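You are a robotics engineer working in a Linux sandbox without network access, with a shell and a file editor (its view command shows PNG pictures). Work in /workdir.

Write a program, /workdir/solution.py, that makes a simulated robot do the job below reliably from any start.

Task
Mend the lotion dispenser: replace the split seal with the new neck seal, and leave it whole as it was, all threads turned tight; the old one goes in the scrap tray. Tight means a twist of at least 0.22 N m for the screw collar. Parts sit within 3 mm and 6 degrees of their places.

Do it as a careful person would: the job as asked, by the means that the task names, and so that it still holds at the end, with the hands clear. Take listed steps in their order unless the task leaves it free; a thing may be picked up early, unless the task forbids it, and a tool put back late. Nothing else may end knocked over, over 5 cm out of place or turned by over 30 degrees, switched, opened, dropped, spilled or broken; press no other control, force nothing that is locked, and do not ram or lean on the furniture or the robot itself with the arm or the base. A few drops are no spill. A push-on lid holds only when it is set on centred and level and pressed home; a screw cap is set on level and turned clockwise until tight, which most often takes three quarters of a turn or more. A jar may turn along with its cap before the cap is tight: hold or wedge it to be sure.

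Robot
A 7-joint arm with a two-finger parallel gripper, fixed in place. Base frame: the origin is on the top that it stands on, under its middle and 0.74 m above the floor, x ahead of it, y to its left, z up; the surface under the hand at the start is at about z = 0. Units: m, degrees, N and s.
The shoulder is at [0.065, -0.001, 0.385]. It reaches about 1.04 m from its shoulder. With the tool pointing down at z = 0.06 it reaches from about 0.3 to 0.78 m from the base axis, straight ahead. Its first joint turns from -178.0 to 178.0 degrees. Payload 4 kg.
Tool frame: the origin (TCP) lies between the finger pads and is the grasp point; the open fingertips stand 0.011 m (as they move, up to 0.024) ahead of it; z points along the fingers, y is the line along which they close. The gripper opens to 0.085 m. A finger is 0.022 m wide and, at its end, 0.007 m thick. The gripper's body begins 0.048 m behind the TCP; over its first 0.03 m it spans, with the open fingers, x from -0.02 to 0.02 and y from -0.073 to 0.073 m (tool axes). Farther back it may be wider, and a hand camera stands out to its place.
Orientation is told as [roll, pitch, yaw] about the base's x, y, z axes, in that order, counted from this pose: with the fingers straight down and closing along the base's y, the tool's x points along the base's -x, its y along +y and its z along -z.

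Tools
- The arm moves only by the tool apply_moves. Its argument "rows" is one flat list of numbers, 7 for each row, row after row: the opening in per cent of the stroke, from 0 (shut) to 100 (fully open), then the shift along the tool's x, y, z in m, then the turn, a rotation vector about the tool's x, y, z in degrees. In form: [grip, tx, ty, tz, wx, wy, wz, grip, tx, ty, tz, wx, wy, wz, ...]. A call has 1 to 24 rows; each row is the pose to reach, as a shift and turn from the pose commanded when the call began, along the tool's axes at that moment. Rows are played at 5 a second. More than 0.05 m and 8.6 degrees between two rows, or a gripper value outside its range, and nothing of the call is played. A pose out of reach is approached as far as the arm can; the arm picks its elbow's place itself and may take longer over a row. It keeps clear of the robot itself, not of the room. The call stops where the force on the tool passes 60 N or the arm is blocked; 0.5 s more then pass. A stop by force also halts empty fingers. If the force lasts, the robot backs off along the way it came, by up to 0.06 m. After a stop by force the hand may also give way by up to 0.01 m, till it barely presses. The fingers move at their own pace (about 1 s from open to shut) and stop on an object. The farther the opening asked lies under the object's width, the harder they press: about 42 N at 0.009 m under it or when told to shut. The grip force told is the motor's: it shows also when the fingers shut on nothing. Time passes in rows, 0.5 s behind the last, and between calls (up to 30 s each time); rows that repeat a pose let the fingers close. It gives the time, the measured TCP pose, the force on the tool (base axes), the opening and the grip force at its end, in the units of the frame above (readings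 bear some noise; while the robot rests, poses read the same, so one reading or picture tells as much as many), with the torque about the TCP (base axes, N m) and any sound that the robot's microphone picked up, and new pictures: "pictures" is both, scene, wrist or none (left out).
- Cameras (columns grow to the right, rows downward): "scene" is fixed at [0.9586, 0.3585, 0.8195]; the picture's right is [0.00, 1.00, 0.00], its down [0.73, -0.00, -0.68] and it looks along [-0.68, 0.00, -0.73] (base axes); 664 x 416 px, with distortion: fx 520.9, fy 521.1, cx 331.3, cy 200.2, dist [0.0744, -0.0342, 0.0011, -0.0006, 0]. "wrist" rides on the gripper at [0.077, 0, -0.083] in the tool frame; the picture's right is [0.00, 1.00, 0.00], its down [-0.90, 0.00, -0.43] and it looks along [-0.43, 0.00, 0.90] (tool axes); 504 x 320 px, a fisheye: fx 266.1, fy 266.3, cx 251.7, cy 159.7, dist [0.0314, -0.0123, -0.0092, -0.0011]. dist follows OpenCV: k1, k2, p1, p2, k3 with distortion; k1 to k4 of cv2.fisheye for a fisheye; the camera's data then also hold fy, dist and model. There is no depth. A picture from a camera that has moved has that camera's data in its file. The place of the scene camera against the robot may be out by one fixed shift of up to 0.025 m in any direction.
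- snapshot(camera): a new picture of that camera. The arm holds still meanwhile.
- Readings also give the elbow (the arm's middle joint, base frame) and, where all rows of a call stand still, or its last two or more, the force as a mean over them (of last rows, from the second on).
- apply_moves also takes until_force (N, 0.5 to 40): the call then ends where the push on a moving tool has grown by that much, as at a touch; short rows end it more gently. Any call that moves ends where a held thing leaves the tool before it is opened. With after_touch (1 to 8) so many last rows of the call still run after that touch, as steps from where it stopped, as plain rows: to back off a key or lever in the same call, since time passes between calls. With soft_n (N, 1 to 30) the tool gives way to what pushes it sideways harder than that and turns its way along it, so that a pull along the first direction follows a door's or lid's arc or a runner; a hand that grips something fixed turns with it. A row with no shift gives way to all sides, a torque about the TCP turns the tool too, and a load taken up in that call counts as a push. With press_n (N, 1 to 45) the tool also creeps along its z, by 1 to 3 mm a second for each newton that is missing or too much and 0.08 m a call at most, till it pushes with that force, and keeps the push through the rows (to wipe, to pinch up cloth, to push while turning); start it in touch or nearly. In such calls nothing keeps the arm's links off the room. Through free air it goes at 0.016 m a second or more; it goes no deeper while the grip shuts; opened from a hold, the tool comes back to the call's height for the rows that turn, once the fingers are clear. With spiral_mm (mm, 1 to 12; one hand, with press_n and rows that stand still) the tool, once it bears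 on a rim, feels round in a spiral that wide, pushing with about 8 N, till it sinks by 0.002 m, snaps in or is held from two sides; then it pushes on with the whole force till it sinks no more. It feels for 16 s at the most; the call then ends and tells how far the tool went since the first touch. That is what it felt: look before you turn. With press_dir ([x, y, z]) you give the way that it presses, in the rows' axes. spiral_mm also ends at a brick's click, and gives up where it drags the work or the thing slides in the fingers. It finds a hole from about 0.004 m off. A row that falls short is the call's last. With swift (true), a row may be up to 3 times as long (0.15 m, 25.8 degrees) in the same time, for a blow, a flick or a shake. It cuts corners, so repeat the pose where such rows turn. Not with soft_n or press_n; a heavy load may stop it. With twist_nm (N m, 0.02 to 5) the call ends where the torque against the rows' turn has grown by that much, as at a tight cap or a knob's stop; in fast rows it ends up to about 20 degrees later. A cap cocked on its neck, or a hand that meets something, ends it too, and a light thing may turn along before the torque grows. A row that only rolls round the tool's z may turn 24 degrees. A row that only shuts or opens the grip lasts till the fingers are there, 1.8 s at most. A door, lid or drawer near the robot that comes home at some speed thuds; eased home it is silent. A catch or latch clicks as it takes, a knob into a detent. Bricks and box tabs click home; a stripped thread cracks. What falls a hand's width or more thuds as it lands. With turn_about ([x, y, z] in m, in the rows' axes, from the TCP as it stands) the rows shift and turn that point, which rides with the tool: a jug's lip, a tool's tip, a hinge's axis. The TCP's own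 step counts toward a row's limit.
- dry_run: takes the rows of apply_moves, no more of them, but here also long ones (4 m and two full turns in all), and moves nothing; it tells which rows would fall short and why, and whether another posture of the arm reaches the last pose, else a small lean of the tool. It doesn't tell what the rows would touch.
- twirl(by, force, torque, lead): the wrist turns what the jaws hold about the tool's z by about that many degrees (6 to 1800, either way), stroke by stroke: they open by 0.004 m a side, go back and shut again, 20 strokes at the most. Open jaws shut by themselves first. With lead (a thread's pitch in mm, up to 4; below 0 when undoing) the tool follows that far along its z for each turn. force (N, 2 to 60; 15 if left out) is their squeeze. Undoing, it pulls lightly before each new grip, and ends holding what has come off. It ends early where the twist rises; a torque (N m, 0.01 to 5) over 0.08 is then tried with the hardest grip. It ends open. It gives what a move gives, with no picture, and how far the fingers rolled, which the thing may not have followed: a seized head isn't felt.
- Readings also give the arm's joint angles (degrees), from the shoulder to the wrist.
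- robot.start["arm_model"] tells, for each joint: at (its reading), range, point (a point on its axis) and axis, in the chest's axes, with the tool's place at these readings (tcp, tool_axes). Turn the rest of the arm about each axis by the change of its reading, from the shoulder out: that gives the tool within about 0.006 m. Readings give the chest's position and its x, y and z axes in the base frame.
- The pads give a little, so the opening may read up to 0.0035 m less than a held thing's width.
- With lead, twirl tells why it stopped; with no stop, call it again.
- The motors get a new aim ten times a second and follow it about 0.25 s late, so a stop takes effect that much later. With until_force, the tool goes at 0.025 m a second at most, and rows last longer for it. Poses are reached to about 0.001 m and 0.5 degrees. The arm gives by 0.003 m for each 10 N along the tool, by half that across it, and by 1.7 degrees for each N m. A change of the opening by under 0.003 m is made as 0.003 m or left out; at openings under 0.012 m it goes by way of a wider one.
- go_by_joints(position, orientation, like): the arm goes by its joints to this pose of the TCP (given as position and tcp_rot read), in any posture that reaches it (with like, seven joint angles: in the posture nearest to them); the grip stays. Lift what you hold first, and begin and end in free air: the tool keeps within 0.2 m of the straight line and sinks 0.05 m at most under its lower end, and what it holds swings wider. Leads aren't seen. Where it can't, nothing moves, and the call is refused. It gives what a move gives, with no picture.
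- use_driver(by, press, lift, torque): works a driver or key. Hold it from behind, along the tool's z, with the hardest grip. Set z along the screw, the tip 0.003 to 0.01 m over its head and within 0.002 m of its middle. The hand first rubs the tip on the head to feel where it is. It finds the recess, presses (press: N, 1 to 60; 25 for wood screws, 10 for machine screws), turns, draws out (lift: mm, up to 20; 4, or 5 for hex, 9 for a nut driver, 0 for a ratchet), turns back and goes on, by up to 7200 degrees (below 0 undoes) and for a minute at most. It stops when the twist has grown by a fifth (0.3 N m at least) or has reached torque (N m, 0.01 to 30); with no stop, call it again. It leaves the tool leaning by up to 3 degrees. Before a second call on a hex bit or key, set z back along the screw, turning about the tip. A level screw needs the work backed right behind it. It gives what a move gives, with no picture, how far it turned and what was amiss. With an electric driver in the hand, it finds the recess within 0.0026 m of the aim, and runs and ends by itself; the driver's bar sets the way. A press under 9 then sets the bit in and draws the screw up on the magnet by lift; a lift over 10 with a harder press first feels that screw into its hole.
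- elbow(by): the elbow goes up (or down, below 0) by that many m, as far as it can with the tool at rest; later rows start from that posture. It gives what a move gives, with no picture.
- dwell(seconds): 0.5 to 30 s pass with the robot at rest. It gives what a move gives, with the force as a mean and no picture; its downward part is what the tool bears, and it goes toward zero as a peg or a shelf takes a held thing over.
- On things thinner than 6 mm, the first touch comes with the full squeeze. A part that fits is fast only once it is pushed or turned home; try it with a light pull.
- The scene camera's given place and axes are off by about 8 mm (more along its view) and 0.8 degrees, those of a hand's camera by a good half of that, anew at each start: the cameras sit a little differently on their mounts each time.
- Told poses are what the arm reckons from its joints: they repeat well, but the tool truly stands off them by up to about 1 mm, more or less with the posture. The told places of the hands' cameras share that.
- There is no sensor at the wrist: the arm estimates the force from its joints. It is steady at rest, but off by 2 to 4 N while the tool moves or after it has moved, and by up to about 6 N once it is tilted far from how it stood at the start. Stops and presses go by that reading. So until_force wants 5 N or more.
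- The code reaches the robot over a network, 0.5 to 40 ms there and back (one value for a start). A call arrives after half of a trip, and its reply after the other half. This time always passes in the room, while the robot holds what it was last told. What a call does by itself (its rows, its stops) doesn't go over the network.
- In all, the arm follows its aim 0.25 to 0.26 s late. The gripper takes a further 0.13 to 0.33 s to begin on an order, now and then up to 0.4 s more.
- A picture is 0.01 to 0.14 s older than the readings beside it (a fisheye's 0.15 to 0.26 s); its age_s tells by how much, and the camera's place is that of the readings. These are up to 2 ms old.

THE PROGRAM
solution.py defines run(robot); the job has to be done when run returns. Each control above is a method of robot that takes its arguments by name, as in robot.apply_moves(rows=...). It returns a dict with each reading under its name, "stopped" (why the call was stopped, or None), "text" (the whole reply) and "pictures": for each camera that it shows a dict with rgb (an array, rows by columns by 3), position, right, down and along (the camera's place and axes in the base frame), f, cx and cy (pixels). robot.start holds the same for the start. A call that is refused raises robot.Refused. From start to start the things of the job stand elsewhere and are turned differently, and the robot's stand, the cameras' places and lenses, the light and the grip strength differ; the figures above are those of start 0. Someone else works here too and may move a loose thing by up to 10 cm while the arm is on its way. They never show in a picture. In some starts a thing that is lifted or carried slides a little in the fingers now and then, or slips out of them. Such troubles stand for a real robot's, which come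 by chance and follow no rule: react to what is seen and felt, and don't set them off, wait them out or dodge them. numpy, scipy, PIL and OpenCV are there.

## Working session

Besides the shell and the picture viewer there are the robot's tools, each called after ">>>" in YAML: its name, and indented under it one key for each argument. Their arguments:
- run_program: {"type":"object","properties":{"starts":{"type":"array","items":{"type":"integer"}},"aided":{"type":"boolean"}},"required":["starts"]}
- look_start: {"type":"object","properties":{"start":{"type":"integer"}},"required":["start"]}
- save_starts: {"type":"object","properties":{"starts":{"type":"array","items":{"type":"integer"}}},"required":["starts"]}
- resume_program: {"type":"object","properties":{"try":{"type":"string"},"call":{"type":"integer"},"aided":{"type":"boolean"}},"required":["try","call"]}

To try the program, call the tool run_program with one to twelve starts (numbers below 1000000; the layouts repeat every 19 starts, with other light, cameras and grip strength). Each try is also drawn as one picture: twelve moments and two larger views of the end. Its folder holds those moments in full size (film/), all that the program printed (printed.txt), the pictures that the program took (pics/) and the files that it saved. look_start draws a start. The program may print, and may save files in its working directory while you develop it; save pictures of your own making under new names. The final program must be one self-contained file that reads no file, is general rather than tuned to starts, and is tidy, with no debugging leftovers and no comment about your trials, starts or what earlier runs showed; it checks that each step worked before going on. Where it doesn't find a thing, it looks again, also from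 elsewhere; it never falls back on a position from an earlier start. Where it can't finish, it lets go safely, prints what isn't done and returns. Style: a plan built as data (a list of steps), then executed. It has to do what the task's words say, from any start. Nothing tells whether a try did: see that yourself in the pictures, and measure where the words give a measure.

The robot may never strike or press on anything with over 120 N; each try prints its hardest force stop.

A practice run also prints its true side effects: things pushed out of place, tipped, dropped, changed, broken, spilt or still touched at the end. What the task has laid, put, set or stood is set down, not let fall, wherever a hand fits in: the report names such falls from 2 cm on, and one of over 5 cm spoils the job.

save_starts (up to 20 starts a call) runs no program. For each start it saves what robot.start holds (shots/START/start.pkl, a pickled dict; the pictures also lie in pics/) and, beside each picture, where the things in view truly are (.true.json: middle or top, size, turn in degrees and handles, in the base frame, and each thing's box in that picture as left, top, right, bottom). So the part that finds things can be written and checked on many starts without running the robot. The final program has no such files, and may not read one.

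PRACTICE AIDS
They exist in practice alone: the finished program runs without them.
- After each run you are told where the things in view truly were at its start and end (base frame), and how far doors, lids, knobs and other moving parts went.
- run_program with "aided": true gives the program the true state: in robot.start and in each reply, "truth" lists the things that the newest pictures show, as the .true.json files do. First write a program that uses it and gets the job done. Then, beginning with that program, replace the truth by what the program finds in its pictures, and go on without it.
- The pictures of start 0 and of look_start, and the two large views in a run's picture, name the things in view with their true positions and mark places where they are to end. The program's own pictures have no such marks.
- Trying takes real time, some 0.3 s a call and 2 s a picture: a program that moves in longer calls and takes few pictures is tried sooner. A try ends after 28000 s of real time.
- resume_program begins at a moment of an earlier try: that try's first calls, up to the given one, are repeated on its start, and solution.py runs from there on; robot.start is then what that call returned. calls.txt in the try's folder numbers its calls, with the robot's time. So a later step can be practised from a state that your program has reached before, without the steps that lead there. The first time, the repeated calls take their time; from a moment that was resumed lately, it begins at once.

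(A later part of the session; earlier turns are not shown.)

```bash
cd /workdir && cat src/c_grip.py && sed -n 1,270p src/d_job.py
```

```text
# ---------------------------------------------------------------- ways to grip

# For each part: the stretch of its axis where it may be gripped and the middle of a plain grip, the height of the
# TCP in that grip, its width there, the opening that clears it and the opening that holds it.
Part = namedtuple('Part', 'low high middle tcp width open shut')
PARTS = {
    'head': Part(0.0, 0.020, 0.012, 0.0265, 0.026, 0.050, 0.0),
    'collar': Part(0.0, 0.028, 0.019, 0.029, 0.056, 0.075, 0.0),
    'pump': Part(0.003, 0.027, 0.018, 0.033, 0.022, 0.050, 0.0),
    'old seal': Part(0.006, 0.0156, 0.012, 0.0298, 0.045, 0.057, 0.039),
    'new seal': Part(0.006, 0.0156, 0.012, 0.0298, 0.045, 0.057, 0.040),
}

# Other stretches by which a part can at least be laid elsewhere: a frame, the stretch of its z axis, and the width.
SIDEWAYS = np.column_stack([Y, UP, X])
SPARE_GRIPS = {
    'pump': [(Pose(), -0.037, 0.0, 0.026), (Pose(), -0.075, -0.049, 0.008), (Pose(), -0.095, -0.073, 0.008)],
    'head': [(Pose(0.011 * UP, SIDEWAYS), -0.011, 0.011, 0.022), (Pose(0.0164 * UP, SIDEWAYS), 0.022, 0.044, 0.008)],
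}
APPROACH, TIP_ROOM, MOST_LEAN = 0.045, 0.002, 66

# The ways in which a part rests on the table, the best first. For each, its tilt there and then the tilts from which
# it tips into that rest by itself.
SEAL_TILTS = [(0, 25, 45, 65), (90,), (180,)]
TILTS = {'head': [(0, 10, 20), (100, 115), (180,)], 'collar': [(0, 20, 35, 55), (90,), (180,)], 'pump': [(79,)],
         'old seal': SEAL_TILTS, 'new seal': SEAL_TILTS}

# A pose in which a part may be let go: on what, how far the hand may lean there, how far above it the part may be,
# and what choosing it costs.
Stop = namedtuple('Stop', 'where pose lean drop cost', defaults=(0.0, 0))
Grips = namedtuple('Grips', 'p R cost family')


def grips_on(skin, part, twists):
    """Hand poses whose pads close across a stretch of the z axis, with their costs. Those that differ only by a shift
    come as one family."""
    def contact(points):
        inside = np.minimum(0.011 - abs(points[..., 0]), tip - points[..., 2])
        return ramp(inside, 0, 0.004).sum(-1)

    tip, line, plain = fingertip(part.width), np.arange(part.low, part.high, MM)[:, None] * UP, Pose(part.tcp * UP, DOWN)
    shifts = np.mgrid[-15:16:3, 0:1, -6:1:3].reshape(3, -1).T * MM
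    for twist, lean in product(twists, range(-180, 180, 5)):
        hold = plain.turned(turn(UP * twist) @ turn(Y * lean), part.middle * UP)
        firm = np.minimum(contact(hold.local(line) - shifts[:, None]) / contact(plain.local(line)), 1)
        x, y, z = np.moveaxis(hold.local(skin) - shifts[:, None], -1, 0)
        beside = np.where((abs(y) > part.width / 2 + 0.002) & (z < tip + 0.0025), abs(x) - 0.011, 1).min(1)
        cost = 60 * (1 - firm) + 20 * ramp(-beside, -0.006, -0.002) + np.linalg.norm(shifts, axis=1) / MM + min(abs(twist), 30)
        good = (beside > 0.0025) & (z.min(1) > -0.042) & (firm > 0.33)
        yield [(hold * Pose(shifts[i]), cost[i]) for i in np.flatnonzero(good)]


@lru_cache
def grips(name):
    """All holds on a part, as hand poses in its frame. A round part's are not spun about its axis."""
    families = list(grips_on(SKINS[name], PARTS[name], range(-180, 180, 15) if name == 'head' else [0]))
    for frame, low, high, width in SPARE_GRIPS.get(name, ()):
        part = PARTS[name]._replace(low=low, high=high, middle=(low + high) / 2, tcp=(low + high) / 2 + 0.016, width=width)
        families += [[(frame * hold, cost + 25 + abs(part.middle) / MM / 2) for hold, cost in family]
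                     for family in grips_on(frame.local(SKINS[name]), part, (0, 90, 180, -90) if name == 'head' else [0])]
    found = [(hold.p, hold.R, cost, index) for index, family in enumerate(families) for hold, cost in family]
    return Grips(*map(np.array, zip(*found)))


@lru_cache
def hand_corners(name):
    """The outermost points of the hand, open and shut on a part, in the tool frame."""
    points = np.vstack([hand_points(opening) for opening in (PARTS[name].open, PARTS[name].width)])
    points = points[:, :3] + (points[:, 3:] - MM) * unit(points[:, :3] * [1, 1, 0])
    return points[ConvexHull(points).vertices]


def lean_and_room(name, pose, p, R):
    """For holds on a part at a pose: how far the hand leans, and how high its lowest point is over the table."""
    up = pose.R[2] @ R
    lowest = pose.p[2] + p @ pose.R[2] + (up @ hand_corners(name).T).min(-1)
    return np.degrees(np.arccos(np.clip(-up[..., 2], -1, 1))), lowest


def serves(stop, p, R):
    """Whether holds will do for a stop: a part that has to be fitted must be held across its upper end."""
    x, y, z = np.moveaxis(p + 0.013 * R[..., 2], -1, 0)
    return (z > 0) & (np.hypot(x, y) < 0.022) & (abs(R[..., 2, 1]) < 0.3) | (stop.where in ('table', 'tray'))


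def lean_cost(lean):
    return lean * (1 + lean / 40)


def awkwardness(hand, points, obstacles):
    """What a hand pose costs for the arm and for want of room; infinite where it cannot be."""
    back = hand.shifted(-APPROACH * hand.axis)
    cost = max(strain(pose, obstacles.bench) for pose in (hand, back, hand.shifted(0.12 * UP)))
    aside = min(obstacles.gap(pose, points)[0] for pose in (hand, back)) if cost < np.inf else 0
    cost += 60 * sum(np.linalg.norm(hand.p - bad.p) < 0.015 and hand.turn_to(bad) < 20 for bad in obstacles.failed)
    return cost + 1000 * max(0.015 - aside, 0) if aside > 0 else np.inf


def hand_for(name, stop, hold, obstacles, further=lambda hand: 0):
    """The best hand pose that has a part at a stop in a given hold, and its cost, with what further costs it has."""
    lean, room = lean_and_room(name, stop.pose, hold.p, hold.R)
    drop = max(TIP_ROOM - room, 0)
    if lean > stop.lean + 8 or drop > stop.drop + 0.003 or not serves(stop, hold.p, hold.R):
        return np.inf, None
    hands, points = [(stop.pose * hold).shifted(drop * UP)], hand_points(PARTS[name].open)
    if name != 'head' or stop.where != 'bottle':
        pivot = middle(name, stop.pose)
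        ahead = bearing(pivot) - 90 - heading(hands[0].R[:, 1])
        hands = [hands[0].turned(turn(UP * (ahead + angle)), pivot) for angle in range(-180, 180, 15)]
    best = np.inf, None
    for cost, hand in sorted(((awkwardness(hand, points, obstacles), hand) for hand in hands), key=first):
        if cost < best[0]:
            best = min(best, (cost + further(hand), hand), key=first)
    return best[0] + lean_cost(lean) + 4 * drop / MM + stop.cost, best[1]


def spun_poses(name, pose):
    """The poses that a part has as well as this one, since it is round."""
    if name == 'head':
        return [pose]
    level = unit(cross(UP, pose.axis)) if 4 < pose.tilt < 176 else turn(UP * bearing(pose.p)) @ Y
    return [squared(name, pose, level) * Pose(R=turn(UP * angle)) for angle in range(0, 360, 15)]


def squared(name, pose, y):
    """A round part's pose, spun about its axis so that its y lies along a direction."""
    x = unit(cross(y, pose.axis))
    return pose if name == 'head' else Pose(pose.p, np.column_stack([x, cross(pose.axis, x), pose.axis]))


def plan_grip(name, pose, around, stop, around_stop, near, thorough, best):
    """The cost and pose of the cheapest hand that takes a part at a pose and can bring it to a stop.
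    Tries the best of each family, or a few of each. Gives the best so far if none beats that."""
    ways, points = grips(name), hand_points(PARTS[name].open)
    lean, room = lean_and_room(name, stop.pose, ways.p, ways.R)
    drop = np.maximum(TIP_ROOM - room, 0)
    at_best = lean_cost(lean) + 4 * drop / MM + stop.cost
    fit_for = (lean <= stop.lean) & (drop <= stop.drop) & serves(stop, ways.p, ways.R)
    base = np.where(fit_for, ways.cost + at_best, np.inf)
    options = []
    for spun in spun_poses(name, pose):
        lean, room = lean_and_room(name, spun, ways.p, ways.R)
        bound = np.where((lean <= MOST_LEAN) & (room >= TIP_ROOM), base + lean_cost(lean), np.inf)
        order = np.argsort(bound)[:np.isfinite(bound).sum()]
        kinds = ways.family[order] * 4 + (order % 4 if thorough else 0)
        options += [(bound[i], i, spun) for i in order[np.unique(kinds, return_index=True)[1]]]
    at_stop = {}
    for bound, i, spun in sorted(options, key=first):
        if bound >= best[0]:
            break
        hold = Pose(ways.p[i], ways.R[i])
        cost = bound + awkwardness(spun * hold, points, around)
        if near:
            cost += (spun * hold).turn_to(near) / 6
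        if cost < best[0]:
            if i not in at_stop:
                at_stop[i] = hand_for(name, stop, hold, around_stop)[0] - at_best[i]
            cost += at_stop[i]
        if cost < best[0]:
            best = cost, spun * hold
    return best


# ---------------------------------------------------------------- the job

# Heights at which the parts sit on the bottle, and how far above that they are clear of it.
SEATS = {'old seal': 0.127, 'new seal': 0.127, 'pump': 0.143, 'collar': 0.121, 'head': 0.178}
CLEAR = {'old seal': 0.025, 'new seal': 0.025, 'pump': 0.11, 'collar': 0.075, 'head': 0.026}
ON_RIM = {'pump': 0.0025, 'collar': 0.0025, 'head': 0.0112}  # a part that bears higher than this has missed its way in
THREAD_START, STAND_TOP, HIGH = 0.1275, 0.102, 0.37
TIGHTENING_TORQUE = 0.55
LIKELY, SURE = 0.5, 0.62  # scores from which a fit may be the thing, and is taken for it without more ado


def on_table(slack, yaw=0):
    return slack, slack, 0, 0, 0, yaw


def loose(name, pose, slack, turn_slack):
    return Body(name, pose, (slack,) * 3 + (turn_slack,) * 3, pivot=SKINS[name].mean(0))


class Job:
    def __init__(self, robot):
        self.robot, self.arm, self.room = robot, Arm(robot), Room()
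        self.held = None  # the part in the hand
        self.hold = self.first_hold = None  # the hand's pose in that part's frame, now and when it was taken
        self.spout_turn = 0.0  # the spout's first direction, against the bottle's
        self.last_seen = None  # where to begin looking for a part that is lost
        self.refusals = 0  # how often the held part has not gone to its goal

    # ------------------------------------------------------------ looking

    def look(self):
        view = self.arm.look()
        if not self.held:
            self.room.note_table(view)
        return view

    def others(self, name):
        """The things that may hide this one."""
        return self.room.bodies(name) + ([Body(self.held, self.arm.hand * self.hold.inverse())] if self.held else [])

    def refit(self, name, views, slack, pose=None):
        """Fits a thing near where it is thought to be; gives its pose and score."""
        body = Body(name, pose or self.room.poses[name], slack, pivot=UP * (PARTS[name].middle if name in PARTS else 0))
        body, score = best_fit([body], views, self.others(name))
        return body.pose, score

    def look_at(self, point, height, facing=0):
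        """Looks at a point from about a height above it. Gives None where the hand cannot get a view."""
        points, obstacles = hand_points(self.arm.opening), self.room.obstacles()
        across = cross(unit((point - SHOULDER) * [1, 1, 0]), UP)
        for above in np.arange(height, max(height, 0.3) + 0.01, 0.03):
            for lean in (0, 15, -15, 30, -30, 45):
                hand = overhead(point, point[2] + above, bearing(point) + facing).turned(turn(across * lean), point)
                if strain(hand, obstacles.bench) < np.inf and min(obstacles.gap(hand, points)) > 0.015:
                    with suppress(OutOfReach):
                        self.travel(hand)
                        return self.look()
                    return None
        return None

    def looks_at(self, point, height, facings):
        return [view for view in (self.look_at(point, height, facing) for facing in facings) if view]

    def sweep(self, around):
        """Sets of views from high up, near a point first and then from all round the bottle."""
        bottle = self.room.poses['bottle'].p
        aside = (around - bottle) * [1, 1, 0]
        spots = [bottle + unit(aside) * min(np.linalg.norm(aside), 0.18)]
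        spots += [bottle + 0.18 * turn(UP * (bearing(bottle) + angle)) @ X for angle in (-90, 0, 90, 180)]
        spots += [bottle + 0.3 * turn(UP * (bearing(bottle) + angle)) @ X for angle in (-60, -120, 120, 60)]
        for spot in spots:
            views = self.looks_at(spot, HIGH - 0.04, (-90, 0, 90))
            if views:
                yield views

    def dispenser_places(self):
        """Places to try for the dispenser: from the scene camera first, then from looking round with the hand's."""
        arm, start = self.arm, self.arm.hand.p
        view = View(self.robot.start['pictures']['scene'], arm.cameras['scene'])
        view.learn_grey()
        yield from candidates('dispenser', [view], 1.3)[:2]
        for angle, facing in product((0, -30), (0, -90, 90)):
            spot = turn(UP * angle) @ start
            with suppress(Trouble):
                arm.settle(overhead(spot, HIGH + 0.06, bearing(spot) + facing))
            yield from candidates('dispenser', [arm.look()], 1.2)[:1]
            yield from candidates('dispenser', [arm.look('scene')], 1.6)[:1]

    def survey(self):
        """Finds the dispenser and the things around it, and learns how the hand's camera sits."""
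        arm = self.arm
        for place in self.dispenser_places():
            with suppress(OutOfReach):
                arm.rise(max(HIGH - arm.aim.p[2], 0), 0.035)
                arm.settle(overhead(place, HIGH, bearing(place)))
                view = arm.look()
                view.learn_grey()
                near = [p for p in candidates('dispenser', [view], 1.2) if np.linalg.norm(p - place) < 0.12]
                if near and self.calibrate(near[0], view):
                    return
        raise Lost('the dispenser is not to be seen')

    def calibrate(self, place, view):
        """Looks at the dispenser from several sides and fits it and the camera's mount together."""
        arm, room, views = self.arm, self.room, [view]
        view.camera.mount = Pose()
        collar = Body('collar', upright(place, SEATS['collar']), on_table(15))
        fit([collar], views, (6, 4, 3, 2))
        heads = [Body('head', upright(collar.pose.p, SEATS['head'], yaw), on_table(3, 10)) for yaw in range(0, 360, 15)]
        head, score = best_fit(heads, views, [Body('collar', collar.pose)], (3, 2, 1))
        if score < LIKELY:
            return False
        bodies = [collar, Body('head', head.pose, on_table(15, 10))]
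        for facing, height in ((-90, 0.31), (90, 0.31), (90, 0.24), (-90, 0.24), (0, 0.24)):
            arm.move(overhead(collar.pose.p, height, bearing(place) + facing))
            views.append(arm.look())
            fit(bodies, views, (7, 5, 3, 2), calibrate=True)
        for spot in candidates('stand', views, 2.0)[:1]:
            bodies.append(Body('stand', upright(spot), on_table(8)))
        fit(bodies, views, (3, 2, 1.5, 1, 0.8, 0.8, 0.8), calibrate=True)
        if min(match(body, views, bodies) for body in bodies[:2]) < SURE:
            return False
        room.poses = {body.name: body.pose for body in bodies}
        for name in ('old seal', 'pump', 'neck', 'nest', 'bottle'):
            room.poses[name] = upright(collar.pose.p, SEATS.get(name, 0), room.poses['head'].yaw)
        for name in ('bottle', 'nest'):
            room.poses[name], _ = self.refit(name, views, on_table(0.3, 8))
        room.bench = arm.bench = room.poses['nest']
        self.spout_turn = wrap(room.poses['head'].yaw - room.poses['bottle'].yaw)
        for view in views:
            room.note_table(view)
        for name in ('stand', 'tray', 'new seal'):
            if name not in room.poses:
                self.find(name, views)
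        return True

    def spot(self, name, views):
        """Looks for an upright thing on the table in these views."""
        for place in candidates(name, views, 1.0):
            guesses = [Body(name, upright(place, 0, yaw), on_table(8, 15 * (name == 'tray')))
                       for yaw in (range(0, 180, 30) if name == 'tray' else [0])]
            body, score = best_fit(guesses, views, self.others(name))
            if score > LIKELY:
                self.room.poses[name] = body.pose
                return True
        return False

    def find(self, name, views):
        """Finds an upright thing, looking from other places too if need be."""
        around = self.room.poses.get(name, self.room.poses['bottle']).p
        if not (self.spot(name, views) or any(self.spot(name, more) for more in self.sweep(around))):
            raise Lost(f'the {name} is not to be seen')

    def lose(self, name):
        """Stops trusting what is known of a part's pose."""
        if name in self.room.poses:
            self.last_seen = self.room.poses.pop(name).p

    def search(self, name):
        """Finds a part that has been moved or has fallen, in whatever way it lies. Goes low only once it is seen."""
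        self.arm.jaws(STROKE)
        rejected = []
        for views in self.sweep(self.last_seen):
            for score, seen, poses in self.suspects(name, views)[:3]:
                if not any(np.linalg.norm(seen.p - other.p) < 0.015 and not unlike(name, seen, other) for other in rejected):
                    if self.inspect(name, seen, poses, views):
                        return
                    rejected.append(seen)
        raise Lost(f'the {name} is not to be seen')

    def suspects(self, name, views):
        """What may be a lost part in views from afar, the likeliest first: its score, its pose and other guesses."""
        groups = [[loose(name, pose, 6, 8) for pose in poses] for poses in self.room.sightings(name, views)]
        groups += [[Body(name, pose, (1, 1, 1, 1, 1, 8)) for pose in poses] for poses in self.fallen_back(name)]
        found = []
        for guesses in groups:
            body, score = best_fit(guesses, views, self.others(name), (4, 3, 2, 1.5, 1))
            if score > LIKELY:
                found.append((score, body.pose, [guess.start for guess in guesses]))
        return sorted(found, key=first, reverse=True)

    def fallen_back(self, name):
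        """Groups of poses that a part has if it is back on the bottle or in the stand."""
        poses = self.room.poses
        yaws = range(0, 360, 20 if name == 'head' else 360)
        seats = [[upright(poses['neck'].p, SEATS[name] + high, yaw) for high in (0, 0.008) for yaw in yaws]]
        return seats + [[upright(poses['stand'].p, STAND_TOP)]] * (name == 'pump')

    def inspect(self, name, seen, poses, far):
        """Looks closely from three sides at a part seen from afar, and takes the pose that is borne out best, if any is."""
        room, point, others = self.room, middle(name, seen), self.others(name)
        room.poses[name] = seen
        try:
            views = self.looks_at(point, 0.1, (-100, 0, 100))
        finally:
            del room.poses[name]
        floor, fits = poses[0].apply(SKINS[name])[:, 2].min(), []
        for pose in [seen, *poses, *(pose.shifted(point - middle(name, pose)) for pose in poses)]:
            body = loose(name, pose, 8, 15)
            fit([body, *others], views + far, (6, 4, 3, 2, 1.5, 1, 0.8))
            above = (body.pose.apply(SKINS[name])[:, 2].min() - floor) / MM
            score = match(body, views, others) - 0.25 * ramp(-above, 1, 6) - 0.08 * ramp(above, 1.5, 6)
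            if score > LIKELY:
                fits.append((score + match(body, views, others, Trace.detail), body.pose))
        if fits:
            room.poses[name] = at_rest(name, max(fits, key=first)[1], floor)
        return bool(fits)

    def measure(self, name, view):
        """A part's pose near the known one: at the known height and tilt if the picture bears that out."""
        yaw = 8 * (name == 'head' or 10 < self.room.poses[name].tilt < 170)
        level, score = self.refit(name, [view], on_table(4, yaw))
        free, free_score = self.refit(name, [view], (4, 4, 3, 4, 4, yaw), level)
        off = abs(free.p[2] - level.p[2]) > 0.003 or angle_between(free.axis, level.axis) > 5
        return (free, free_score) if off and free_score > score + 0.05 else (level, score)

    def locate(self, name, where=None):
        """Goes over a part and measures it, searching if it is not where it was. Gives the hand pose that takes it."""
        room = self.room
        for _ in range(5):
            searched = name not in room.poses
            if searched:
                self.search(name)
            before, hand = room.poses[name], self.choose_grip(name, where)
            self.arm.jaws(PARTS[name].open)
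            if not self.approach(hand):
                continue
            pose, score = self.measure(name, self.look())
            if score < (LIKELY - 0.1 if searched else SURE):
                room.failed += [hand] * searched
                self.lose(name)
                continue
            room.poses[name] = pose
            again = self.choose_grip(name, where, hand)
            if np.linalg.norm(pose.p - before.p) < 0.01 and self.approach(again):
                return again
        raise Stuck(f'the {name} cannot be made out')

    def approach(self, hand):
        """Goes to where the way in to a grip begins; tells whether the arm got there."""
        try:
            self.travel(hand.shifted(-APPROACH * hand.axis))
        except OutOfReach:
            self.room.failed.append(hand)
            return False
        return True

    def check_hold(self):
        """Measures how the held part sits in the fingers now."""
        name, part, arm = self.held, PARTS[self.held], self.arm
        view = self.look()
        if not arm.gripping:
            raise Trouble(f'the {name} is not in the fingers')
        shape, yaw = 'squeezed ' + name if 'seal' in name else name, 10 * (name == 'head')
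        near = [(0, 0, tilt, 0) for tilt in (0, -6, 6, -12, 12)] + [(0, 4, 0, 0)] + [(0, 0, 0, -14), (0, 0, 0, 14)] * (yaw > 0)
        far = [(x, z, tilt, 0) for x in (-5, 0, 5) for z in (0, 5, 10) for tilt in range(-42, 43, 7)]
        best = 0.0, None
        for offsets in (near, far):
            for index, (x, z, tilt, twist) in enumerate(offsets):
                hold = self.hold if offsets is near and index == 0 else self.first_hold
                body = Body(shape, arm.hand * hold.inverse(), (3, 0.6, 3, 0.8, 10, yaw), arm.hand.R, part.middle * UP)
                body.offset = np.array([x, 0, z, 0, tilt, twist], float)
                score = best_fit([body], [view])[1] + 0.03 * (hold is self.hold and not (x or z or tilt or twist))
                if score > best[0]:
                    best = score, body.pose
            if best[0] > SURE:
                break
        if best[0] > LIKELY - 0.1:
```

```bash
cd /workdir && sed -n 270,650p src/d_job.py
```

```text
        if best[0] > LIKELY - 0.1:
            self.hold = best[1].inverse() * arm.hand

    # ------------------------------------------------------------ planning

    def goal(self, name, where):
        """The stops at which a part is where it is to go."""
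        poses = self.room.poses
        if where == 'table':
            spot = self.room.free_spot(name, poses['bottle'].p, 0.095)
            return [Stop(where, upright(spot), 30)]
        if where == 'stand':
            return [Stop(where, upright(poses['stand'].p, STAND_TOP), 55)]
        if where == 'tray':
            return [Stop(where, resting(name, up, upright(poses['tray'].p, TRAY_FLOOR).p), 35) for up in (UP, -UP)]
        host = {'new seal': 'neck', 'pump': 'new seal', 'collar': 'pump', 'head': 'pump'}[name]
        seat = upright(poses[host].p, THREAD_START if name == 'collar' else SEATS[name], poses['bottle'].yaw + self.spout_turn)
        return [Stop(where, seat, 25)]

    def stages(self, name, where):
        """Groups of stops for a part, the most wanted first: its goal, then places where it can be gripped anew."""
        if where:
            yield self.goal(name, where)
        if name == 'pump' and where != 'stand':
            yield self.goal(name, 'stand')
        spot = self.room.free_spot(name, self.room.poses['bottle'].p, 0.13)
        about = X if name == 'head' else Y
        for tilts in TILTS[name]:
            yield [Stop('table', resting(name, turn(about * angle) @ UP, spot), MOST_LEAN, 0.013, 2 * (tilt - tilts[0]))
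                   for tilt in tilts for angle in ((tilt, -tilt) if tilt % 180 else (tilt,))]

    def best_grip(self, name, pose, stops, near=None, thorough=False):
        best, around = (np.inf, None), self.room.around(name, pose)
        around_stops = self.room.around(name, stops[0].pose)
        for stop in stops:
            best = plan_grip(name, pose, around, stop, around_stops, near, thorough, best)
        return best

    def choose_grip(self, name, where, near=None):
        """The hand pose that takes a part so that it can go to the most wanted stop."""
        pose = self.room.poses[name]
        if name == 'collar' and self.on_thread(pose):
            return overhead(pose.p, pose.p[2] + PARTS[name].tcp, bearing(pose.p))
        for thorough in (False, True):
            for stops in self.stages(name, where):
                cost, hand = self.best_grip(name, pose, stops, near, thorough)
                if hand:
                    return hand
        raise Stuck(f'the hand cannot get at the {name}')

    def choose_stop(self, where):
        """The most wanted stop to which the held part can go as it is held, and the hand pose there."""
        name, room = self.held, self.room

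        def next_stage(stop):
            """A part that is laid on its side should lie so that it can be stood up from there."""
            if stop.where != 'table' or not 70 < stop.pose.tilt < 120:
                return lambda hand: 0
            stops = next(self.stages(name, None))
            return lambda hand: min(self.best_grip(name, self.left_at(stop, hand), stops)[0], 999)

        for stops in self.stages(name, where):
            plans = [(*hand_for(name, stop, self.hold, room.around(name, stop.pose), next_stage(stop)), stop) for stop in stops]
            cost, hand, stop = min(plans, key=first)
            if hand:
                return stop, hand
        raise Trouble(f'the {name} cannot be set down as it is held')

    def left_at(self, stop, hand):
        """The pose in which the held part comes to rest when the hand lets it go at a stop."""
        pose = hand * self.hold.inverse()
        return upright(pose.p, stop.pose.p[2]) * Pose(R=pose.R) if stop.where == 'table' else stop.pose

    def on_thread(self, pose):
        off = pose.p - upright(self.room.poses['neck'].p, SEATS['collar']).p
        return np.linalg.norm(off[:2]) < 0.005 and abs(off[2]) < 0.01 and pose.tilt < 7

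    def route(self, goal):
        """The corners of a way that goes up as far as is needed, across, and down."""
        arm, points = self.arm, hand_points(self.arm.opening)
        if self.held:
            skin = self.hold.local(SKINS[self.held][::4])
            points = np.vstack([points, np.c_[skin, np.zeros(len(skin))]])
        obstacles, start = self.room.obstacles(), arm.aim
        lowest = max(min(start.p[2], 0.3), goal.p[2])
        wanted = min(0.008, *(min(obstacles.gap(pose, points)) - 0.003 for pose in (start, goal)))
        for level in np.arange(lowest, max(lowest, HIGH) + 0.01, 0.02):
            corners = [pose.shifted(UP * max(level - pose.p[2], 0)) for pose in (start, goal)]
            if all(min(obstacles.gap(pose, points)) > max(wanted, 0.001) for pose in arm.path(*corners, 0.02)):
                break
        return corners + [goal]

    def travel(self, goal):
        """Goes to a pose; where the arm gets cramped on the way, goes again in another posture."""
        with suppress(OutOfReach):
            for pose in self.route(goal):
                self.arm.move(pose)
            return
        self.change_posture(SWIVEL * (strain(goal, self.room.bench) > SWIVEL or not self.arm.fell_short))
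        for pose in self.route(goal):
            self.arm.move(pose)

    def change_posture(self, swivel):
        """Goes high over the bottle and untwists the arm there."""
        arm, bottle = self.arm, self.room.poses['bottle'].p
        hub = overhead(bottle, HIGH + 0.04, bearing(bottle))
        with suppress(OutOfReach):
            arm.follow(arm.aim.shifted(UP * max(hub.p[2] - arm.aim.p[2], 0)), 0.035)
        with suppress(OutOfReach):
            arm.follow(Pose(hub.p, swing(arm.aim.axis, -UP) @ arm.aim.R), 0.035)
        arm.settle(hub, swivel)

    # ------------------------------------------------------------ handling

    def reach_in(self, hand):
        if self.arm.feel(hand) > 0.003:
            self.room.failed.append(hand)
            raise Trouble('the fingers met something on the way in')

    def take(self, name, where):
        """Takes a part from wherever it is, pulling or unscrewing it off the bottle."""
        arm, part = self.arm, PARTS[name]
        hand = self.locate(name, where)
        pose = squared(name, self.room.poses[name], -hand.R[:, 1])
        self.reach_in(hand)
        self.hold = self.first_hold = pose.inverse() * arm.hand
        if name == 'collar' and self.on_thread(pose):
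            self.unscrew()
        arm.jaws(part.shut)
        arm.let_grip_steady()
        self.lose(name)
        self.held, self.refusals = name, 0
        if not arm.gripping:
            raise Trouble(f'the fingers have missed the {name}')
        arm.rise(0.016, 0.004)
        arm.rise(CLEAR[name] - 0.01 if pose.p[2] > 0.09 else 0.015)
        self.check_hold()

    def unscrew(self):
        for _ in range(2):
            self.arm.twirl(by=-900, force=40, lead=-3)
            if 'come off' in self.arm.stopped:
                return
        raise Trouble('the collar does not come off')

    def put(self, where):
        """Carries the held part to its goal or to a stage on the way, lowers it by feel and lets go. Gives the stop."""
        arm, name = self.arm, self.held
        stop, hand = self.choose_stop(where)
        if stop.where == 'tray':
            self.check_tray(hand)
            stop, hand = self.choose_stop(where)
        clear = 0.035 if stop.where in ('table', 'tray') else CLEAR[name]
        for _ in range(3):
            self.travel(hand.shifted(UP * (clear + 0.005)))
            self.check_hold()
            before = hand
            hand = hand_for(name, stop, self.hold, self.room.around(name, stop.pose), lambda h: h.turn_to(before))[1]
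            if hand is None:
                raise Trouble(f'the {name} has slid too far in the fingers')
            if hand.turn_to(before) < 8:
                break
        arm.move(hand.shifted(UP * clear))
        arm.heard = ''
        high = self.lower(hand)
        if stop.where in ('bottle', 'stand') and high > ON_RIM.get(name, np.inf):
            high = self.feel_in(hand)
        if name == 'head' and stop.where == 'bottle':
            high = self.snap_on(hand)
        if high > 0.006:
            arm.rise(clear - high, 0.008)
            self.room.blocked += [stop.pose.p] * (stop.where == 'table')
            raise Trouble(f'the {name} does not go down into its place')
        self.held, self.room.poses[name] = None, self.left_at(stop, hand)
        arm.jaws(PARTS[name].open)
        arm.back_off(APPROACH)
        return stop

    def check_tray(self, hand):
        self.travel(hand.shifted(UP * 0.15))
        view = self.look()
        pose, score = self.refit('tray', [view], on_table(8, 8))
        if score > LIKELY:
            self.room.poses['tray'] = pose
        else:
            self.find('tray', [view])

    def lower(self, hand):
        """Lowers the held part until it bears; gives how far it is still above its place."""
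        if self.arm.feel(hand.shifted(0.012 * UP), 6) < 0.002:
            self.arm.feel(hand.shifted(-0.001 * UP), 6, 0.002)
        return self.arm.hand.p[2] - hand.p[2]

    def feel_in(self, hand):
        """Feels round for the opening while the held part bears on a rim."""
        arm = self.arm
        arm.play([arm.aim] * 3, press_n=9, spiral_mm=3, press_dir=(arm.aim.R.T @ -UP).tolist())
        return arm.hand.p[2] - hand.p[2]

    def snap_on(self, hand):
        """Pushes the held head straight down until it snaps onto its stem."""
        arm = self.arm
        for _ in range(10):
            if 'snap' in arm.heard or arm.hand.p[2] < hand.p[2] - 0.003 or arm.reply['contact_force'][2] > 30:
                break
            arm.play([arm.aim.shifted(-0.002 * UP)] * 2)
        high = arm.hand.p[2] - hand.p[2]
        arm.move(arm.hand.shifted(0.0005 * UP))
        return high

    def press(self, name, opening, top, force):
        """Presses a part home with the fingertips."""
        arm, pose = self.arm, self.room.poses[name]
        hand = overhead(pose.p, top + fingertip(opening), bearing(pose.p))
        arm.move(hand.shifted(0.03 * UP))
        arm.jaws(opening)
        arm.feel(hand.shifted(-0.012 * UP), force, 0.002)
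        arm.move(hand.shifted(0.04 * UP), 0.02)
        arm.jaws(PARTS[name].open)

    def check_place(self, name, where):
        """Sees that a part that was let go stands in its place."""
        place = self.room.poses[name]
        if where == 'bottle' and name == 'new seal':
            self.press(name, 0.030, SEATS[name] + 0.016, 12)
        elif where == 'bottle' and name == 'head':
            self.press(name, 0.0, SEATS[name] + 0.022, 25)
        pose, score = self.measure(name, self.look())
        if score < SURE:
            self.lose(name)
            self.search(name)
            pose = self.room.poses[name]
        self.room.poses[name] = pose
        if where == 'tray':
            if self.room.in_tray(middle(name, pose)) and middle(name, pose)[2] < 0.02:
                return
            raise Trouble(f'the {name} is not in the tray')
        off = pose.p - place.p
        if np.linalg.norm(off[:2]) > (0.03 if where == 'table' else 0.004):
            raise Trouble(f'the {name} is not where it was put')
        if angle_between(pose.axis, place.axis) > 5 or abs(off[2]) > 0.003:
            raise Trouble(f'the {name} does not sit level in its place')
        if name == 'head' and where == 'bottle' and abs(wrap(pose.yaw - place.yaw)) > 3.5:
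            raise Trouble('the spout points another way than before')

    def recover(self, name, trouble):
        """After trouble: lets things come to rest, and frees the hand unless it still has the part."""
        arm = self.arm
        if isinstance(trouble, Blocked):
            self.room.bumps.append(arm.hand.apply(hand_points(arm.opening)[:, :3]))
        arm.wait(3)
        if self.held and arm.gripping:
            self.refusals += 1
            return
        self.held, self.last_seen = None, arm.hand.p
        self.lose(name)
        arm.jaws(max(arm.opening, PARTS[name].open))
        with suppress(OutOfReach):
            arm.follow(arm.aim.shifted(-APPROACH * arm.aim.axis), 0.02)

    def keep_at(self, name, attempt):
        """Repeats an attempt with a part until it tells that it is done, recovering from trouble in between."""
        stuck = 0
        for _ in range(14):
            try:
                if attempt():
                    return
            except Trouble as trouble:
                stuck += isinstance(trouble, Stuck)
                if isinstance(trouble, Lost) or stuck > 2:
                    raise
                print(f'  {name}: {trouble}')
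                self.recover(name, trouble)
        raise Trouble(f'the {name} keeps giving trouble')

    # ------------------------------------------------------------ steps

    def bring(self, name, where):
        self.keep_at(name, lambda: self.try_to_bring(name, where))

    def try_to_bring(self, name, where):
        """Brings a part to its goal, or one stage nearer to it if it lies the wrong way up."""
        if not self.held:
            self.take(name, where)
        stop = self.put(where if self.refusals < 2 else None)
        if stop.where != where or where == 'table' and stop.pose.tilt > 1:
            self.lose(name)
            return False
        self.check_place(name, where)
        return True

    def look_at_neck(self):
        for facing in (0, 70, -70):
            pose, score = self.refit('neck', self.looks_at(self.room.poses['neck'].p + 0.133 * UP, 0.07, [facing]), on_table(3))
            if score > LIKELY - 0.1:
                self.room.poses['neck'] = pose
                return
        raise Trouble('the open neck cannot be made out')

    def tighten(self):
        self.keep_at('collar', self.try_to_tighten)

    def try_to_tighten(self):
        """Turns the collar till it is tight and sees that it has gone all the way down. One that is cocked is set on anew."""
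        arm, room = self.arm, self.room
        hand = self.locate('collar')
        if not self.on_thread(room.poses['collar']):
            self.bring('collar', 'bottle')
            return False
        self.reach_in(hand)
        arm.twirl(by=1000, force=25, torque=TIGHTENING_TORQUE, lead=3)
        tight = 'torque asked for' in arm.stopped
        arm.opening = arm.width
        arm.jaws(PARTS['collar'].open)
        arm.rise(0.075)
        axis = room.poses['collar'].p
        views = self.looks_at(upright(axis, 0.14).p, 0.085, (-60, 60))
        pose, score = self.refit('collar', views, (3, 3, 4, 3, 3, 0), upright(axis, SEATS['collar'] + 0.003))
        down = score > LIKELY and pose.p[2] < SEATS['collar'] + 0.0025 and pose.tilt < 4
        room.poses['collar'] = pose
        if tight and not down:
            print('  collar: it has jammed before it was down')
            self.bring('collar', 'bottle')
        return tight and down

    def look_at_stem(self):
        """Measures the stem and the bottle anew, since the bottle has some play in its nest."""
        poses = self.room.poses
        views = self.looks_at(upright(poses['collar'].p, 0.14).p, 0.085, (60, -60))
        poses['collar'], _ = self.refit('collar', views, on_table(3), upright(poses['collar'].p, SEATS['collar']))
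        poses['bottle'], _ = self.refit('bottle', views, on_table(0.3, 3), upright(poses['collar'].p, 0, poses['bottle'].yaw))
        poses['pump'], _ = self.refit('pump', views, on_table(0.7), upright(poses['collar'].p, SEATS['pump']))

    def stand_clear(self):
        """Sets down what is still held, and lifts the hand away."""
        arm = self.arm
        for _ in range(3):
            if self.held and arm.gripping:
                with suppress(Trouble):
                    self.put(None)
        if self.held and arm.gripping:
            arm.feel(arm.aim.shifted(-arm.aim.p[2] * UP), 6)
        arm.jaws(max(arm.opening, 0.07))
        arm.follow(arm.aim.shifted(UP * max(HIGH - 0.04 - arm.aim.p[2], 0)), 0.035)


PLAN = [
    ('find the things', Job.survey, ()),
    ('pull the head off', Job.bring, ('head', 'table')),
    ('unscrew the collar', Job.bring, ('collar', 'table')),
    ('lift the pump into its stand', Job.bring, ('pump', 'stand')),
    ('put the split seal in the scrap tray', Job.bring, ('old seal', 'tray')),
    ('look at the open neck', Job.look_at_neck, ()),
    ('fit the new seal', Job.bring, ('new seal', 'bottle')),
    ('put the pump back', Job.bring, ('pump', 'bottle')),
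    ('set the collar on', Job.bring, ('collar', 'bottle')),
    ('turn the collar tight', Job.tighten, ()),
    ('look at the stem', Job.look_at_stem, ()),
    ('press the head on', Job.bring, ('head', 'bottle')),
]


def run(robot):
    job = Job(robot)
    for index, (label, step, arguments) in enumerate(PLAN):
        try:
            step(job, *arguments)
        except Exception as trouble:
            print(f'Stopped: {trouble}. Not done: ' + '; '.join(entry[0] for entry in PLAN[index:]) + '.')
            break
    else:
        print('The dispenser is mended.')
    with suppress(Trouble):
        job.stand_clear()
```

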